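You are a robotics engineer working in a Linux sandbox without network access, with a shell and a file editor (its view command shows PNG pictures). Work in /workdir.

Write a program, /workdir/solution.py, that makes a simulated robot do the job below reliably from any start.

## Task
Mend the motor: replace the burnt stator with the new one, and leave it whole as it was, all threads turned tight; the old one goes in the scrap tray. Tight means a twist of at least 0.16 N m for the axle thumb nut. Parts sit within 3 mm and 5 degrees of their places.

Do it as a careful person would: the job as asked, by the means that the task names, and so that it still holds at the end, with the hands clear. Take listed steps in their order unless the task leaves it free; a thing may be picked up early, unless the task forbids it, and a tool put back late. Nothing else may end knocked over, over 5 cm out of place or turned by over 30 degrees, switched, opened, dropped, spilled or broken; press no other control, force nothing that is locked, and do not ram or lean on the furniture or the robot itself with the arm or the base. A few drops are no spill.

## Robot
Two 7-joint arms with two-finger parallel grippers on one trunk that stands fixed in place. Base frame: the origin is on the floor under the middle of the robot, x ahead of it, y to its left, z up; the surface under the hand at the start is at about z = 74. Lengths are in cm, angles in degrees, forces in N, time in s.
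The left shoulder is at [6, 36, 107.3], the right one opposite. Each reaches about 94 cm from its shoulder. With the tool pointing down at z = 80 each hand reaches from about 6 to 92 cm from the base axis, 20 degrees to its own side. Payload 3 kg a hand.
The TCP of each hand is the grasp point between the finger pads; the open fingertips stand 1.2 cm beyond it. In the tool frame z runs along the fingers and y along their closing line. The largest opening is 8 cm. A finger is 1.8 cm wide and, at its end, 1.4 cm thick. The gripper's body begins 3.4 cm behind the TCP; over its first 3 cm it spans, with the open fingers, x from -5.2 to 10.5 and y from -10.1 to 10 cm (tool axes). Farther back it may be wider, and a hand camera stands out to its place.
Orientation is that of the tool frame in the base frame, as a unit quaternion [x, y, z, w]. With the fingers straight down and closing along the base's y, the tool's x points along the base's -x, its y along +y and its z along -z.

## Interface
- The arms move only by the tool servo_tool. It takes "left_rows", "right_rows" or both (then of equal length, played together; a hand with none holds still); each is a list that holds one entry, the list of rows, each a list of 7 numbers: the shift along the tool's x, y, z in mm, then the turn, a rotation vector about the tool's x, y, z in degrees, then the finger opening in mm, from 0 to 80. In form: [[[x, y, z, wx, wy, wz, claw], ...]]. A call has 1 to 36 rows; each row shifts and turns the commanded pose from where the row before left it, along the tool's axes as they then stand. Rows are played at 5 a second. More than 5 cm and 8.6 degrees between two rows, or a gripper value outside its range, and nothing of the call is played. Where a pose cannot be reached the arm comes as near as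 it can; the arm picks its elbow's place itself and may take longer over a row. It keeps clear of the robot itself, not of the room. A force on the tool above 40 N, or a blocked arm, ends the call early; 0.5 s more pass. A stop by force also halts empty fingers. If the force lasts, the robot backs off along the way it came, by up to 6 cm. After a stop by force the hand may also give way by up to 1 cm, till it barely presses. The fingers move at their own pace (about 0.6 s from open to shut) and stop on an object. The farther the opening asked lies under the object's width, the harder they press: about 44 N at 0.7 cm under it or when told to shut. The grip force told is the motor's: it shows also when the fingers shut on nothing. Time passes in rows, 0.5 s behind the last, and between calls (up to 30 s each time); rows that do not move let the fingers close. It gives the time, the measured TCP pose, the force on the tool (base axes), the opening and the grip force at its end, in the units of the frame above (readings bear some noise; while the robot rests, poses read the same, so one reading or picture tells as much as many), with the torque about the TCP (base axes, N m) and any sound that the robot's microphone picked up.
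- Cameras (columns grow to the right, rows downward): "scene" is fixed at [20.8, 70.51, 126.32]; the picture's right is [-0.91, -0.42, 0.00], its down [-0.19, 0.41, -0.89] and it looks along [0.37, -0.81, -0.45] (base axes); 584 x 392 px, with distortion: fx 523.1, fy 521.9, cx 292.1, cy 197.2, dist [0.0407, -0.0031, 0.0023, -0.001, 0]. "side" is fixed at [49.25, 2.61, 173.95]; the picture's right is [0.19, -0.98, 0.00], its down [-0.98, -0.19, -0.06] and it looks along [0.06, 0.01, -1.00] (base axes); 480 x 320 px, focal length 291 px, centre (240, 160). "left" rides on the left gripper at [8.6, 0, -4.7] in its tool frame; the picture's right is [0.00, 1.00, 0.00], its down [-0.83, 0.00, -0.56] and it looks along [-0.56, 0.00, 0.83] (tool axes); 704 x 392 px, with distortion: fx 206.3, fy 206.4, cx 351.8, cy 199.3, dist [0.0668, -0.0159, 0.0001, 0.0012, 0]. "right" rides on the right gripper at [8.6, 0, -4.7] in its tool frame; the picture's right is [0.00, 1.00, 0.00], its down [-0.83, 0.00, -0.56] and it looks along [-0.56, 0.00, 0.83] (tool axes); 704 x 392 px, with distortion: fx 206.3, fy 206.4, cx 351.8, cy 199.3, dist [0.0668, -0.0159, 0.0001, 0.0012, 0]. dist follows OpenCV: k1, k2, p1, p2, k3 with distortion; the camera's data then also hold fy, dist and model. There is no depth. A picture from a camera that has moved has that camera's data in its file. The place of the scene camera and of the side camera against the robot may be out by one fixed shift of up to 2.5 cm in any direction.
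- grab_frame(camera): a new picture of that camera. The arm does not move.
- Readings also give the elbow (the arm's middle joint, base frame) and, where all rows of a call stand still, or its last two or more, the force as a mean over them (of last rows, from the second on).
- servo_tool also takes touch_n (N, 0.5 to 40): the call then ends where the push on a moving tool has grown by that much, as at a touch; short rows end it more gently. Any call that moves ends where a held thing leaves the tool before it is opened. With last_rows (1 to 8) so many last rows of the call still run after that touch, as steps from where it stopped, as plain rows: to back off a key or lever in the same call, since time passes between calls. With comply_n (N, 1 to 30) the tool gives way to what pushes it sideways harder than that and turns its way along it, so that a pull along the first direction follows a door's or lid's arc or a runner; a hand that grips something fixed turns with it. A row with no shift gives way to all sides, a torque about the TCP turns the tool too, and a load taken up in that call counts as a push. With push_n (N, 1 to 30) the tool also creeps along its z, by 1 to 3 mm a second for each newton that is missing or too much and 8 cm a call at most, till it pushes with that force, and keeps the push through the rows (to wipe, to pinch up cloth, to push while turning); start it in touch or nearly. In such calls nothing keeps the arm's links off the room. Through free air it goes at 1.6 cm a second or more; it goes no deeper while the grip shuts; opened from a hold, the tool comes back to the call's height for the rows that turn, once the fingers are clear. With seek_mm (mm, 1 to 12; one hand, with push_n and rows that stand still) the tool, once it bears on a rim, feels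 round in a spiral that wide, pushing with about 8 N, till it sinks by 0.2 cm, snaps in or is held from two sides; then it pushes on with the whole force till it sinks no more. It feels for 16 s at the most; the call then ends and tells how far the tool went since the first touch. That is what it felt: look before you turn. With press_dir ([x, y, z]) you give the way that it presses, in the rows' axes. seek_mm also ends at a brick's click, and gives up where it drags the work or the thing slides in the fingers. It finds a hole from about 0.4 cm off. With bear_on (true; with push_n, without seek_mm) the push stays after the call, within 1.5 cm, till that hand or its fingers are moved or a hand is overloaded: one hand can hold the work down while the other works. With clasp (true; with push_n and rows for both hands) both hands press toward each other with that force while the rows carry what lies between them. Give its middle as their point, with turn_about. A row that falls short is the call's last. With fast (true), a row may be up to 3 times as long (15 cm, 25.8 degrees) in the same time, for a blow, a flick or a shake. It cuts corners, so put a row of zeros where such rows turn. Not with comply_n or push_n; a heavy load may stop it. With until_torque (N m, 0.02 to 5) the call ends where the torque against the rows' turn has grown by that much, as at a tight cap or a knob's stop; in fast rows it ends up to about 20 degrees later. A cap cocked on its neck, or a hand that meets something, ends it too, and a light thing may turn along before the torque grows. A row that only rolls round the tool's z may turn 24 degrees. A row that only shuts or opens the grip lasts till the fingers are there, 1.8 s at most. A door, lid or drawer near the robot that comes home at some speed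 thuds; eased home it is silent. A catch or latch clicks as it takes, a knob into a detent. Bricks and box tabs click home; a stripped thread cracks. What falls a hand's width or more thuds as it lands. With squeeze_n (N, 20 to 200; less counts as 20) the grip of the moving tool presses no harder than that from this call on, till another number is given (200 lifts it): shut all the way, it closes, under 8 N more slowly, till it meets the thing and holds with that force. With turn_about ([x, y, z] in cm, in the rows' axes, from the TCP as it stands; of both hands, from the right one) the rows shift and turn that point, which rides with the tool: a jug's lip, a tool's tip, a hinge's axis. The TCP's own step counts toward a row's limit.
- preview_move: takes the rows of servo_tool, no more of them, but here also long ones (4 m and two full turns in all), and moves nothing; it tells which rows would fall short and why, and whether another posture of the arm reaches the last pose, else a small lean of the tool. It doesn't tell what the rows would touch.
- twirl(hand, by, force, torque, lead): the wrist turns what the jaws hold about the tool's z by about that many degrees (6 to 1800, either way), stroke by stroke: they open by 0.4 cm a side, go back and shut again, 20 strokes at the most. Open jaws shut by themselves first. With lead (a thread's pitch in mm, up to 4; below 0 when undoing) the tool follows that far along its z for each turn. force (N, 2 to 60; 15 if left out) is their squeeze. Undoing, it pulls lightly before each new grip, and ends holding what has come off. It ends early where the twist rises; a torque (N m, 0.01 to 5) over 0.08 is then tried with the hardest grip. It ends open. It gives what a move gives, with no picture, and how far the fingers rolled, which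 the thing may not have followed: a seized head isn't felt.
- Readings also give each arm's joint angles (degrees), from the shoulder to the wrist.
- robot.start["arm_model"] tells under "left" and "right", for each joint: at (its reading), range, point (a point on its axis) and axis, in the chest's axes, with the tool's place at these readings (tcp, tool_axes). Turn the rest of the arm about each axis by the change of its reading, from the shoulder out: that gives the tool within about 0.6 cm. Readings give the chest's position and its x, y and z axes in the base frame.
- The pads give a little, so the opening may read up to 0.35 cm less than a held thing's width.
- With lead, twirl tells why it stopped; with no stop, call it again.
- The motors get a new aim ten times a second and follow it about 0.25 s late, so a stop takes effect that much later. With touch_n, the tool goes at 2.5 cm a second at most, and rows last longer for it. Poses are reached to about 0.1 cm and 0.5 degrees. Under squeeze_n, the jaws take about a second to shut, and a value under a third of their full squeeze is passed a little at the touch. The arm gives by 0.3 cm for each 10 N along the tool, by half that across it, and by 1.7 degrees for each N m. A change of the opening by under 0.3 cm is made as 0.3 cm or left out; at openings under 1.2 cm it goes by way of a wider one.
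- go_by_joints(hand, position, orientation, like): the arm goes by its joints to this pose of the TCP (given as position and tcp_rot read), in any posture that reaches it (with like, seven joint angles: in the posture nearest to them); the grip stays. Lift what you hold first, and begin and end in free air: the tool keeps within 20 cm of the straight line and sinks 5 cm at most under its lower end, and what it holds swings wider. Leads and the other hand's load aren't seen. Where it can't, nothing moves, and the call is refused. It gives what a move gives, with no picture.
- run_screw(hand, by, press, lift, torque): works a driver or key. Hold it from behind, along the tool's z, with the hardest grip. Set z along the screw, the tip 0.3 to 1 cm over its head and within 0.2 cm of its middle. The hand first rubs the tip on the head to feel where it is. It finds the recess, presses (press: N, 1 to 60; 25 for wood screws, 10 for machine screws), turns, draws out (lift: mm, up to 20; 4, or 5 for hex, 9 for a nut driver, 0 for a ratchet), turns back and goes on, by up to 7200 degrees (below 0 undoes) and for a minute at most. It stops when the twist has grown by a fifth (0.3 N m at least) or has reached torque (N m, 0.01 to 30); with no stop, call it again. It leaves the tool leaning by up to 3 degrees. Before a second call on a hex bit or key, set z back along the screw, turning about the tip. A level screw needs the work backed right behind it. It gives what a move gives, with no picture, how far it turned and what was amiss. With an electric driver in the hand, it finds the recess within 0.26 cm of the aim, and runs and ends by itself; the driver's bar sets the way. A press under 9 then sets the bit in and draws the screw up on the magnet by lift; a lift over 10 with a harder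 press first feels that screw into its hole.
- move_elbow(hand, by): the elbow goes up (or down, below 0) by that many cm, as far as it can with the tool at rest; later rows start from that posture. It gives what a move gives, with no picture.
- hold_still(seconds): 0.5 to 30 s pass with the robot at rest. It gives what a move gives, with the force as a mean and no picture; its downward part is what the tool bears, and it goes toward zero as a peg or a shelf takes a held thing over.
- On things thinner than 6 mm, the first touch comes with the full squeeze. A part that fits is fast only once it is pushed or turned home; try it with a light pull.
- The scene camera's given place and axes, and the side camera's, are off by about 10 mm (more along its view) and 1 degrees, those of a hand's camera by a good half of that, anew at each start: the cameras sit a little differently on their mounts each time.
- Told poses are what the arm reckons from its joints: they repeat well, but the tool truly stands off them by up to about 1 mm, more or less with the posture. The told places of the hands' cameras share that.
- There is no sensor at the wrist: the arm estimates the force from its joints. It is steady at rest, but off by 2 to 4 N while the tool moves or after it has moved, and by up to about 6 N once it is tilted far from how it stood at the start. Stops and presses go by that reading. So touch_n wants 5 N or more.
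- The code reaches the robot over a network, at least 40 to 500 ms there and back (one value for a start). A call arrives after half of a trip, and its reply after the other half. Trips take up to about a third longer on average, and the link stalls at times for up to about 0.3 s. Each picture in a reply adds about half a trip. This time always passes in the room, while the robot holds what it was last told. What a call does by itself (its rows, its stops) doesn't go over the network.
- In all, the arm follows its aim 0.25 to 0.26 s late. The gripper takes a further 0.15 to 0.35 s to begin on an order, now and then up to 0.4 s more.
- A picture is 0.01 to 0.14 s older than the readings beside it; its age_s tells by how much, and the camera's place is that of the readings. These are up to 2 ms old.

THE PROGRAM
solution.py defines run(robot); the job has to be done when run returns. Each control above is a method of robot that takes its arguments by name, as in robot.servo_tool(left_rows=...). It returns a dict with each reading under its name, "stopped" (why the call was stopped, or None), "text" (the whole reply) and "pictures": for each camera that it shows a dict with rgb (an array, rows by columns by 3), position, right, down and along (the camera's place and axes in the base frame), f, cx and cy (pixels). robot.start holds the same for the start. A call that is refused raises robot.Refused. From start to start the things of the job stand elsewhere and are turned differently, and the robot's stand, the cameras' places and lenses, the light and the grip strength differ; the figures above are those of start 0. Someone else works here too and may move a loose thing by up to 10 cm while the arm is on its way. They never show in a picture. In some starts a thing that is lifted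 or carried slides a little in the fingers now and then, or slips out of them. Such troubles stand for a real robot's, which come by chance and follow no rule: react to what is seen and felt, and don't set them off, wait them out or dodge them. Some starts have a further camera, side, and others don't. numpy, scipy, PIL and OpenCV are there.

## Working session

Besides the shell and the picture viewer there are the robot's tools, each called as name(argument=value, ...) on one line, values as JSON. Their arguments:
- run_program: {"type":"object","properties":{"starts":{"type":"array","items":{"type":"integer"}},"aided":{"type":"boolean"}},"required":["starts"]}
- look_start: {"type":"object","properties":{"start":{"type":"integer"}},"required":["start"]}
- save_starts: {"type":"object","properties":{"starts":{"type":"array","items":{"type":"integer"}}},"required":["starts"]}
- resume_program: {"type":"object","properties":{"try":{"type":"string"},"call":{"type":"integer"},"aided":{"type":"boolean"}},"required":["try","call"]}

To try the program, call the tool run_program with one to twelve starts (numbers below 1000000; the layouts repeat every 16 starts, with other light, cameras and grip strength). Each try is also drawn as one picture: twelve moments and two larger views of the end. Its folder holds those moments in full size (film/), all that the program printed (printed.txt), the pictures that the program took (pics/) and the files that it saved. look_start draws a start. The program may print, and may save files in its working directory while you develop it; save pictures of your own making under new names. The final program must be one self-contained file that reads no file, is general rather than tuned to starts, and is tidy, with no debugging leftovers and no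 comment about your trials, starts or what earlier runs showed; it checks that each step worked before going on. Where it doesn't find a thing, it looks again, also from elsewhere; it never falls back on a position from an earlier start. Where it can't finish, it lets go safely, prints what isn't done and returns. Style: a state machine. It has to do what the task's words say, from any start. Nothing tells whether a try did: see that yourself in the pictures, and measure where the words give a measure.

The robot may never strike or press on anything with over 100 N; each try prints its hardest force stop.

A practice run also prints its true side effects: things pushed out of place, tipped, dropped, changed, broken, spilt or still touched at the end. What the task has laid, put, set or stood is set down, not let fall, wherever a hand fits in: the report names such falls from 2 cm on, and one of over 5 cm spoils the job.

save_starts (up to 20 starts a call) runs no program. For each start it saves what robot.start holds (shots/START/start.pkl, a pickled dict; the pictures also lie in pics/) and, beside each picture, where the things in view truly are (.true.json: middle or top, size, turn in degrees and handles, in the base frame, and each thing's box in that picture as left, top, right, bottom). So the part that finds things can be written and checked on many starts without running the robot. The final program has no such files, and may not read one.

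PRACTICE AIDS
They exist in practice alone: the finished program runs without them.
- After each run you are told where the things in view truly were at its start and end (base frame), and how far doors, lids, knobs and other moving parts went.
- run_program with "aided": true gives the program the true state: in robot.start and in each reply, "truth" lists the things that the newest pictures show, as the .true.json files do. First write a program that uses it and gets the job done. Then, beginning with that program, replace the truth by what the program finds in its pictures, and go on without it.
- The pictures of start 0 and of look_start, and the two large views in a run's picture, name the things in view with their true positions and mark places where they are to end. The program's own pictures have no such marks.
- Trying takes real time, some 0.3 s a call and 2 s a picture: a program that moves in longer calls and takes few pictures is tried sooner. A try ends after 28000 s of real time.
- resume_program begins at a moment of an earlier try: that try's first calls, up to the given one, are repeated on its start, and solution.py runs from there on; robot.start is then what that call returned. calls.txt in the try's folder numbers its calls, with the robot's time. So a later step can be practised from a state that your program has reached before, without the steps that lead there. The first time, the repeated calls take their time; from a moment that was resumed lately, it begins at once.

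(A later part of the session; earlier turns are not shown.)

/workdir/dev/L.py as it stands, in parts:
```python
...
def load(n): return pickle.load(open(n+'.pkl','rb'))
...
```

View /workdir/start0/pics/000_scene.png

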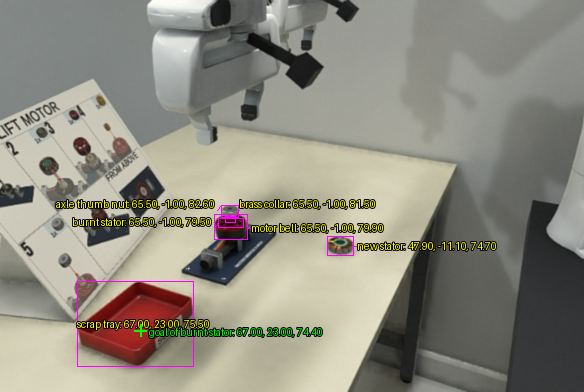

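```bash
cd /workdir; cat dev/L.py; cat dev/t3.py dev/t4.py dev/t5.py; cat dev/lib1.py dev/e7.py dev/e8.py; ls shots/0; python3 -c "
import pickle
s=pickle.load(open('shots/0/start.pkl','rb'))
print(s.keys()); print(s['arm_model'])"; cat shots/0/pics/*side.true.json | head -150
```

```text
import sys,glob,pickle,os,time
exec(''.join(open(f).read() for f in sorted(glob.glob('/workdir/src/[a-f]_*.py'))))
np.set_printoptions(precision=3,suppress=True,linewidth=200)
def load(n): return pickle.load(open(n+'.pkl','rb'))
def fingers_of(d):
    T=Frame(d['p'],Rotation.from_quat(d['q']).as_matrix()); g=d['gap']/2
    return [T.outward(np.array([(x,s*(g+y),z) for x in(-1.1,1.1) for y,z in((-.2,1.4),(1.6,1.4),(-.2,-1.1),(2.9,-2),(2.9,-4),(.5,-4))])) for s in(1,-1)]
def V(n,mount):
    d=load(n); v=View(d['pic'],mount,fingers_of(d)); v.rgb=d['pic']['rgb']; v.T={o['name']:o for o in d.get('truth') or [] if 'centre' in o}; v.d=d; return v
def draw(v,pts,k=3,pad=10):
    px=v.project(pts); lo=np.clip(px.min(0)-pad,0,(690,380)).astype(int); hi=np.clip(px.max(0)+pad,lo+8,(704,392)).astype(int)
    im=np.clip(v.image*200,0,255).astype(np.uint8)
    im=cv2.resize(im[lo[1]:hi[1],lo[0]:hi[0],::-1],None,fx=k,fy=k,interpolation=cv2.INTER_CUBIC)
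    for p in px: cv2.circle(im,tuple(np.round(((p-lo+.5)*k-.5)*16).astype(int)),16,(0,255,0),-1,cv2.LINE_AA,4)
    return im
def show(v,outline,f,k=3,pad=10): return draw(v,f.outward(np.vstack([e[0] for e in outline(f.inward(v.camera.origin))])),k,pad)
def tile(ims,W=1600,name='tmp/a.png'):
    rows=[[]];w=0
    for im in ims:
        im=im[:,:W]
        if w+im.shape[1]>W: rows.append([]);w=0
        rows[-1].append(im);w+=im.shape[1]
    out=np.zeros((sum(max(i.shape[0] for i in r) for r in rows),W,3),np.uint8);y=0
    for r in rows:
        x=0
        for i in r: out[y:y+i.shape[0],x:x+i.shape[1]]=i;x+=i.shape[1]
        y+=max(i.shape[0] for i in r)
    cv2.imwrite(name,out)
exec(open('dev/L.py').read())
rng=np.random.default_rng(0); out={}
for s in [3,5,7,8,10,12,14,18,20,25]:
    m=np.zeros(6); d='runs/008_start%d/'%s
    vv=[V(d+n,m) for n in('sv_a','c0','c1','c2','c3')]; c=np.array(vv[1].T['axle thumb nut']['centre']); told=[v.told for v in vv]; R=[]
    for k in range(12):
        e=rng.normal(size=6)*[.5,.5,.5,.4,.4,.4]*(k>0); m[:]=0
        for v,t in zip(vv,told): v.told=t@Frame(e[:3],turned(e[3:]))
        (sc,f),=search([vv[1]],MOTOR_MARKS,np.array([c[0],c[1],74]),5,.5,np.arange(-12,13,3))
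        f,q=fit(vv[:2],plate_outline,f,SLIDING_TURNING,(12,8,5),MOUNT_SPREAD)
        f,q=fit(vv[:4],plate_outline,f,SLIDING_TURNING,(30,20,12,8,5),MOUNT_SPREAD)
        f,q=fit(vv[:4],stand_outline,f,SLIDING_TURNING,(4,3,2),MOUNT_SPREAD)
        f,q=fit(vv,motor_outline,f,SLIDING_TURNING,(3,2,1.5),MOUNT_SPREAD)
        R.append([*(f.origin[:2]-c[:2]),f.yaw,q,sc])
        if k==0: out[s]=(m.copy(),f.origin,f.yaw)
    R=np.array(R); print(s,R[0],R.std(0),R.min(0)[3:])
pickle.dump(out,open('tmp/cal008b.pkl','wb'))
exec(open('dev/L.py').read()); exec(open('dev/dims.py').read())
CAL=pickle.load(open('tmp/cal008b.pkl','rb')); burnt,new,bell,collar,nut=make_parts(); sets=[]
for s in [3,7,10,18,25]:
  for k in range(3):
    try: vs=[V('runs/008_start%d/%s%d'%(s,n,k),CAL[s][0]) for n in 'sg']
    except Exception: continue
    if any('new stator' not in v.T for v in vs): continue
    c=[np.array(v.T['new stator']['centre']) for v in vs]
    if apart(*c)>.01 or abs(c[0][2]-74.7)>.01: continue
    (sc,f),=search(vs[:1],new.marks,np.array([*c[0][:2],74]),10,.2); f,q=fit(vs,new.outline,f,SLIDING,(4,2,1.5))
    t=[with_turn(v,new,f) for v in vs]
    print(s,k,round(sc,2),f.origin[:2]-c[0][:2],round(q,2),[None if a is None else round(wrap(a.yaw-vs[0].T['new stator']['yaw']+90),1) for a in t]); sets.append((vs,f))
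C,F=dims(new.circles+((2.3,1.2,'near',DARKER),(2.3,.1,'near',BRIGHTER),(2.1,1.3,'far',LESS_RED)),sets)
ol=lambda eye:[circle_edge(*c,eye) for c in C]
tile([show(v,ol,f,4) for (vs,_),f in list(zip(sets,F))[::3] for v in vs])
exec(open('dev/L.py').read()); exec(open('dev/dims.py').read())
x=pickle.load(open('tmp/x1.pkl','rb')); m=np.array([x['tx'],x['ty'],x['tz'],*np.degrees([x['rx'],x['ry'],x['rz']])])
vv=[V('runs/002_start0/'+n,m) for n in ['a0','m1','m2','m3','m4','m5']]
st,q=fit(vv,motor_outline,Frame.at(65.56,-1,74,0),SLIDING_TURNING,(3,2,1.5),MOUNT_SPREAD); print(st.origin,st.yaw,q,m)
pickle.dump(m,open('tmp/m0.pkl','wb'))
burnt,new,bell,collar,nut=make_parts(); ims=[]
N={'bell':'motor bell','collar':'brass collar','thumb nut':'axle thumb nut','burnt stator':'burnt stator'}
def S(part,names,z=None):
    vs=[V('runs/'+n,m) for n in names]; t=[v.T[N[part.name]] for v in vs if N[part.name] in v.T][0]
    z=t['foot_top_z'][0] if z is None else z
    (sc,f),=search(vs[:1],part.marks,np.array([*t['centre'][:2],z]),3,.1); f,q=fit(vs,part.outline,f,SLIDING,(4,2,1.5)); print(part.name,names[0],round(sc,2),f.origin-[*t['centre'][:2],z],round(q,2),z,with_turn(vs[0],part,f).yaw)
    return vs,f
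def go(part,extra,sets,k=4,fixz=()):
    C,F=dims(part.circles+extra,sets,fixz=fixz); ol=lambda eye:[circle_edge(*c,eye) for c in C]
    ims.extend(show(v,ol,f,k) for (vs,_),f in zip(sets,F) for v in vs[:2])
go(bell,((2.4,1.87,'far',REDDER),(2.4,1.87,'near',REDDER),(1.08,2.3,'near',DARKER)),[S(bell,['005_start0/bell_t1']),S(bell,['005_start0/bell_held2'],84.3),S(bell,['005_start0/bell_on','005_start0/collar_held2'])],3,fixz=(3,))
go(collar,(),[S(collar,['005_start0/collar_t1','005_start0/collar_t2','005_start0/bell_t1']),S(collar,['005_start0/collar_held2'],84.65)],7,fixz=(0,))
go(nut,(),[S(nut,['005_start0/nut_t1','005_start0/bell_t1','004_start0/nut_table']) ,S(nut,['005_start0/nut_held2'],84.65),S(nut,['002_start0/m%d'%k for k in(2,3,4,5)])],5,fixz=(0,))
go(burnt,(),[S(burnt,['004_start0/st_tray','004_start0/axle1','004_start0/axle3']),S(burnt,['004_start0/st_held'])],3)
tile(ims)
import numpy as np, cv2, pickle, time
from scipy.spatial.transform import Rotation as Rot
DOWN = Rot.from_quat([0,1,0,0])
def yawrot(yaw, pitch=0):
    return Rot.from_euler('z', yaw, degrees=True)*Rot.from_euler('y', pitch, degrees=True)*DOWN
def truth(r):
    return {o['name']:o for o in r.get('truth',[])}
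def pt(r, names=None):
    for o in r.get('truth',[]):
        if 'centre' in o and o['name'] not in('leaflet','scrap tray') and (names is None or any(n in o['name'] for n in names)): print('     ',o['name'],o['centre'],o['yaw'],o['tilt'],o['foot_top_z'])
class Arm:
    def __init__(s, robot, hand, claw=None):
        s.r=robot; s.h=hand; s.last=robot.start; s.claw=s.last[hand+'_finger_gap']*10 if claw is None else claw
        s.sync()
    def sync(s): s.cp=s.p; s.cR=s.R
    @property
    def p(s): return np.array(s.last[s.h+'_position'])
    @property
    def R(s): return Rot.from_quat(s.last[s.h+'_tcp_rot'])
    def show(s, tag=''):
        l=s.last; h=s.h; M=s.R.as_matrix()
        print(tag, 't',l['time'],'p',l[h+'_position'],'e',np.round(s.p-s.cp,2),'yaw %.1f'%np.degrees(np.arctan2(-M[1,0],-M[0,0])),'tilt',np.round(np.degrees(M[:2,2]),2),'F',l[h+'_wrist_force'],'M',l[h+'_moment'],'gap',l[h+'_finger_gap'],l[h+'_grasp_force'],'J7',l[h+'_joint angles'][6],l['stopped'] or '', [x for x in l['text'].split('\n') if not x.startswith(('left_','right_','time','chest','right joints','left joints','stopped'))] or '')
    def servo(s, rows, **k):
        s.last=s.r.servo_tool(**{s.h+'_rows':[[list(map(float,r)) for r in rows]]}, **k); s.claw=rows[-1][6]
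        for r in rows:
            s.cp=s.cp+s.cR.apply(r[:3])/10; s.cR=s.cR*Rot.from_rotvec(r[3:6],degrees=True)
        if s.last['stopped'] or 'push_n' in k or 'comply_n' in k: s.sync()
        return s.last
    def rows(s,p0,R0,p,R,claw,step):
        rv=(R0.inv()*R).as_rotvec()
        n=int(max(1,np.ceil(np.linalg.norm(p-p0)/step-1e-6),np.ceil(np.degrees(np.linalg.norm(rv))/8)))
        rows=[]; Rc=R0; pc=p0
        for i in range(1,n+1):
            d=np.round(Rc.inv().apply(p0+(p-p0)*i/n-pc)*10,1); w=np.round((Rc.inv()*R0*Rot.from_rotvec(rv*i/n)).as_rotvec(degrees=True),1)
            rows.append([*d,*w,claw]); pc=pc+Rc.apply(d)/10; Rc=Rc*Rot.from_rotvec(w,degrees=True)
        return rows
    def move(s, p=None, R=None, claw=None, step=3.5, tail=0, **k):
        p=s.cp if p is None else np.array(p,float); R=s.cR if R is None else R
        claw=s.claw if claw is None else claw
        rows=s.rows(s.cp,s.cR,p,R,claw,step)+[[0,0,0,0,0,0,claw]]*tail
        for i in range(0,len(rows),36):
            s.servo(rows[i:i+36],**k)
            if s.last['stopped']: break
        return s.last
    def grip(s,claw,**k): return s.servo([[0,0,0,0,0,0,claw]],**k)
    def snap(s, name, cam=None):
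        r=s.r.grab_frame(camera=cam or s.h)
        pic=r['pictures'][cam or s.h]
        pickle.dump(dict(pic=pic,p=s.p,q=s.R.as_quat(),gap=s.last[s.h+'_finger_gap'],truth=r.get('truth')),open(name+'.pkl','wb'))
        cv2.imwrite(name+'.png',pic['rgb'][:,:,::-1])
        return r
def run(robot):
    T=truth(robot.start)
    m=np.array(T['axle thumb nut']['centre']); x,y=m[:2]
    st=np.array(T['new stator']['centre'])
    hand='right' if y<2 else 'left'; other='left' if y<2 else 'right'; sg=1 if hand=='left' else -1
    a=Arm(robot,hand); b=Arm(robot,other)
    ra=a.rows(a.cp,a.cR,np.array([48,20*sg,108]),yawrot(0),80,1.5); rb=b.rows(b.cp,b.cR,np.array([48,-20*sg,108]),yawrot(0),80,1.5)
    b.move([48,-20*sg,108]); a.move([48,20*sg,108])
    a.snap('sv_a'); b.snap('sv_b')
    b.move([38,-40*sg,108])
    def fine(p,R):
        a.move(p,R,tail=1); o=[np.round(a.p-p,2)]
        for k in range(2):
            e=p-a.p
            if np.abs(e).max()<0.025: break
            a.move(a.cp+e,tail=1); o.append(np.round(a.p-p,2))
        print('   fine',*o)
    a.move([x,y,98],tail=1); a.show('c0'); a.snap('c0')
    a.move([x,y,88],yawrot(65*sg),tail=1); a.show('c1'); a.snap('c1')
    a.move(R=yawrot(0)); a.move([x,y,88],yawrot(-90*sg),tail=1); a.show('c2'); a.snap('c2')
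    a.move([x,y,88],yawrot(0)); fine(np.array([x,y,84.]),yawrot(0)); a.show('c3'); pt(a.snap('c3'),['new'])
    a.move([x,y,92])
    if hand=='left': 
        a.move([40,40,108]); a=b; a.move([55,-20,100])
    if np.hypot(st[0]-6,st[1]+36)>79: 
        a.move([72,st[1],92],tail=1); a.snap('far'); return
    for k in range(3):
        a.move([st[0],st[1],a.cp[2]],yawrot(0)); a.move([st[0],st[1],86],claw=70,tail=1); r=a.snap('s%d'%k); pt(r,['new'])
        if 'new stator' not in truth(r): print('not in view'); break
        s2=np.array(truth(r)['new stator']['centre'])
        if np.linalg.norm(s2-st)>0.3:
            print('MOVED',s2-st); st=s2; a.move([st[0],st[1],86],tail=1); a.snap('s%db'%k)
        fine(np.array([st[0],st[1],75.4]),yawrot(0)); r=a.snap('g%d'%k); pt(r,['new'])
        s2=np.array(truth(r).get('new stator',dict(centre=st+5))['centre'])
        if np.linalg.norm(s2-st)>0.3: print('MOVED LATE',s2-st); st=s2; a.move([a.cp[0],a.cp[1],86]); continue
        a.grip(30); a.show('grip')
        if k==0: a.snap('h0')
        a.move([st[0],st[1],86],step=2); a.show('lifted')
        for tx,ty in [(x-12,y-22),(x-12,y-14)]:
            if a.last['stopped']: break
            a.move([tx,ty-2*k,86],step=2,tail=1); a.show('carried')
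        r=a.snap('k%d'%k); pt(r,['new'])
        if a.last['stopped'] or a.last[a.h+'_finger_gap']<4:
            a.last=robot.hold_still(seconds=1); a.show('lost'); a.grip(80); r=a.snap('lost%d'%k); pt(r,['new']); r=a.snap('lostside','scene'); pt(r,['new'])
            if 'new stator' not in truth(r): break
            st=np.array(truth(r)['new stator']['centre']); continue
        a.move([a.cp[0],a.cp[1],76.2]); a.move([a.cp[0],a.cp[1],75],step=0.1,touch_n=5); a.show('put'); a.grip(70); st=np.array([*a.p[:2],74.7]); a.move([*st[:2],86])
def run(robot):
    T=truth(robot.start)
    x,y=T['axle thumb nut']['centre'][:2]
    a=Arm(robot,'right',80); b=Arm(robot,'left',80)
    b.move([36,40,106])
    for k,yw in enumerate([0,-66,24,114]):
        b.move(R=yawrot(yw),tail=1); b.snap('hand%d'%k,'scene')
    b.move(R=yawrot(24)); b.move(R=yawrot(0))
    a.move([x,y,88],claw=0,tail=2)
    for g in (0,0,15):
        a.move([x,y,85],claw=g,tail=3); a.move([x,y,83.5],step=0.1,touch_n=5); print('nut top',g,a.p,a.last['right_wrist_force'],a.last['stopped']); a.move([x,y,86])
    a.grip(0)
    def probe(xt,yt,low):
        a.move([a.cp[0],a.cp[1],86]); a.move([x+xt,y-yt,86],yawrot(0)); a.move([x+xt,y-yt,low],step=0.3,touch_n=6)
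        print('probe',xt,yt,'z %.2f'%(a.p[2]-83.2),'F',a.last['right_wrist_force'],bool(a.last['stopped']))
    for xt in (-4.2,-5,-6,-7): probe(xt,0,76.2)
    for xt in (-4.2,-5,-6): probe(xt,6,76.2)
    for xt in (-3,-3.6): probe(xt,9,76.2)
    for yt in (9,10.5,11.2,12): probe(0,-yt,79.2)
    for xt in (4.2,5,6,7,8,9,10,11,12,13): probe(xt,0,76.2)
    for yt in (2.5,3.5,4.5): probe(9,yt,76.2)
    for xt in (3.6,4.2,5): probe(xt,7,76.2)
    a.move([a.cp[0],a.cp[1],90])
pics
start.pkl
dict_keys(['stopped', 'text', 'time', 'left_position', 'left_tcp_rot', 'left_wrist_force', 'left_moment', 'left_finger_gap', 'left_grasp_force', 'left_joint angles', 'left_elbow', 'right_position', 'right_tcp_rot', 'right_wrist_force', 'right_moment', 'right_finger_gap', 'right_grasp_force', 'right_joint angles', 'right_elbow', 'chest position', 'chest axes', 'pictures', 'arm_model'])
{'left': {'at': [12.38, -11.69, 6.41, 130.86, 1.48, 60.76, 17.94], 'range': [[-164.0, 164.0], [-99.0, 99.0], [-164.0, 164.0], [6.0, 174.0], [-164.0, 164.0], [-33.0, 179.0], [-209.0, 119.0]], 'point': [[6.0, 36.0, 0.0], [6.0, 36.0, 0.0], [-0.25, 37.37, 30.94], [7.39, 34.75, 32.61], [43.04, 22.99, 21.05], [43.04, 22.99, 21.05], [51.41, 20.28, 10.35]], 'axis': [[0.0, 0.0, -1.0], [0.2144, 0.9768, 0.0], [0.1979, -0.0434, -0.9793], [0.3199, 0.9472, 0.0226], [-0.8302, 0.2687, 0.4884], [0.3079, 0.9514, 0.0], [-0.0001, 0.0, 1.0]], 'slides': [False, False, False, False, False, False, False], 'tcp': [51.41, 20.28, 0.35], 'tool_axes': [[-1.0, 0.0, -0.0001], [0.0, 1.0, 0.0], [0.0001, 0.0, -1.0]]}, 'right': {'at': [14.73, 3.61, 4.77, 110.8, -0.31, 65.6, 19.61], 'range': [[-164.0, 164.0], [-99.0, 99.0], [-164.0, 164.0], [6.0, 174.0], [-164.0, 164.0], [-33.0, 179.0], [-209.0, 119.0]], 'point': [[6.0, -36.0, 0.0], [6.0, -36.0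, 0.0], [7.92, -35.49, 31.54], [15.68, -32.74, 31.02], [51.85, -19.9, 22.67], [51.85, -19.9, 22.67], [60.14, -16.94, 11.97]], 'axis': [[0.0, 0.0, 1.0], [-0.2543, 0.9671, 0.0], [0.0609, 0.016, 0.998], [-0.3337, 0.9427, 0.0052], [0.8578, 0.306, -0.413], [-0.3358, 0.9419, 0.0004], [0.0, 0.0004, -1.0]], 'slides': [False, False, False, False, False, False, False], 'tcp': [60.14, -16.93, 1.97], 'tool_axes': [[-1.0, -0.0002, 0.0], [-0.0002, 1.0, 0.0004], [0.0, 0.0004, -1.0]]}}
{"time_s": 0.0, "things": [{"name": "new stator", "centre": [47.9, -11.1, 74.7], "size": [4.6, 4.6, 1.4], "yaw": 106.0, "tilt": 0, "foot_top_z": [74.0, 75.4], "box": [268, 177, 283, 191]}, {"name": "brass collar", "centre": [65.5, -1.0, 81.5], "size": [1.8, 1.8, 0.9], "yaw": -90.0, "tilt": 0, "foot_top_z": [81.0, 81.9]}, {"name": "motor bell", "centre": [65.5, -1.0, 79.9], "size": [5.8, 5.6, 2.3], "yaw": -90.0, "tilt": 0, "foot_top_z": [78.7, 81.0], "box": [249, 117, 266, 135]}, {"name": "axle thumb nut", "centre": [65.5, -1.0, 82.6], "size": [2.8, 2.8, 1.3], "yaw": -90.0, "tilt": 0, "foot_top_z": [81.9, 83.2], "box": [253, 120, 262, 129]}, {"name": "burnt stator", "centre": [65.5, -1.0, 79.5], "size": [4.6, 4.6, 1.4], "yaw": -90.0, "tilt": 0, "foot_top_z": [78.8, 80.2], "box": [250, 119, 264, 133]}, {"name": "scrap tray", "top": [67.0, 23.0, 74.4], "size": [11.6, 9.6], "yaw": -90.0}, {"name": "scrap tray", "centre": [67.0, 23.0, 75.5], "size": [13.0, 11.0, 3.0], "yaw": -90.0, "tilt": 0, "foot_top_z": [74.0, 77.0], "box": [168, 91, 211, 130]}]}
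```

```bash
cd /workdir; ls runs/004_start0 runs/005_start0 runs/008_start3 | tr '\n' ' '; python3 - <<'E'
import cv2,numpy as np
n=['005_start0/bell_held2','005_start0/collar_held2','005_start0/nut_held2','004_start0/st_held','008_start3/h0','008_start3/g0']
ims=[cv2.imread('runs/'+k+'.png') for k in n]
cv2.imwrite('tmp/a.png',np.vstack([np.hstack(ims[i:i+2]) for i in (0,2,4)]))
E
```

```text
runs/004_start0: axle1.pkl axle1.png axle2.pkl axle2.png axle3.pkl axle3.png bell_held.pkl bell_held.png bell_on.pkl bell_on.png bell_on2.pkl bell_on2.png bell_table.pkl bell_table.png calls.txt collar_held.pkl collar_held.png collar_on.pkl collar_on.png collar_on2.pkl collar_on2.png collar_table.pkl collar_table.png film film.png n12.pkl n12.png n13.pkl n13.png n14.pkl n14.png n15.pkl n15.png n16.pkl n16.png n17.pkl n17.png n3.pkl n3.png new1.pkl new1.png new2.pkl new2.png new3.pkl new3.png nut_held.pkl nut_held.png nut_table.pkl nut_table.png pics printed.txt solution.py st_held.pkl st_held.png st_on.pkl st_on.png st_on2.pkl st_on2.png st_tray.pkl st_tray.png  runs/005_start0: bell_held2.pkl bell_held2.png bell_on.pkl bell_on.png bell_t1.pkl bell_t1.png calls.txt collar_held.pkl collar_held.png collar_held2.pkl collar_held2.png collar_on.pkl collar_on.png collar_t1.pkl collar_t1.png collar_t2.pkl collar_t2.png film film.png nut_held2.pkl nut_held2.png nut_t1.pkl nut_t1.png pics printed.txt solution.py t.pkl t.png t12.pkl t12.png t6.pkl t6.png  runs/008_start3: c0.pkl c0.png c1.pkl c1.png c2.pkl c2.png c3.pkl c3.png calls.txt film film.png g0.pkl g0.png g1.pkl g1.png g2.pkl g2.png h0.pkl h0.png k0.pkl k0.png k1.pkl k1.png k2.pkl k2.png pics printed.txt s0.pkl s0.png s1.pkl s1.png s2.pkl s2.png solution.py sv_a.pkl sv_a.png sv_b.pkl sv_b.png 
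```

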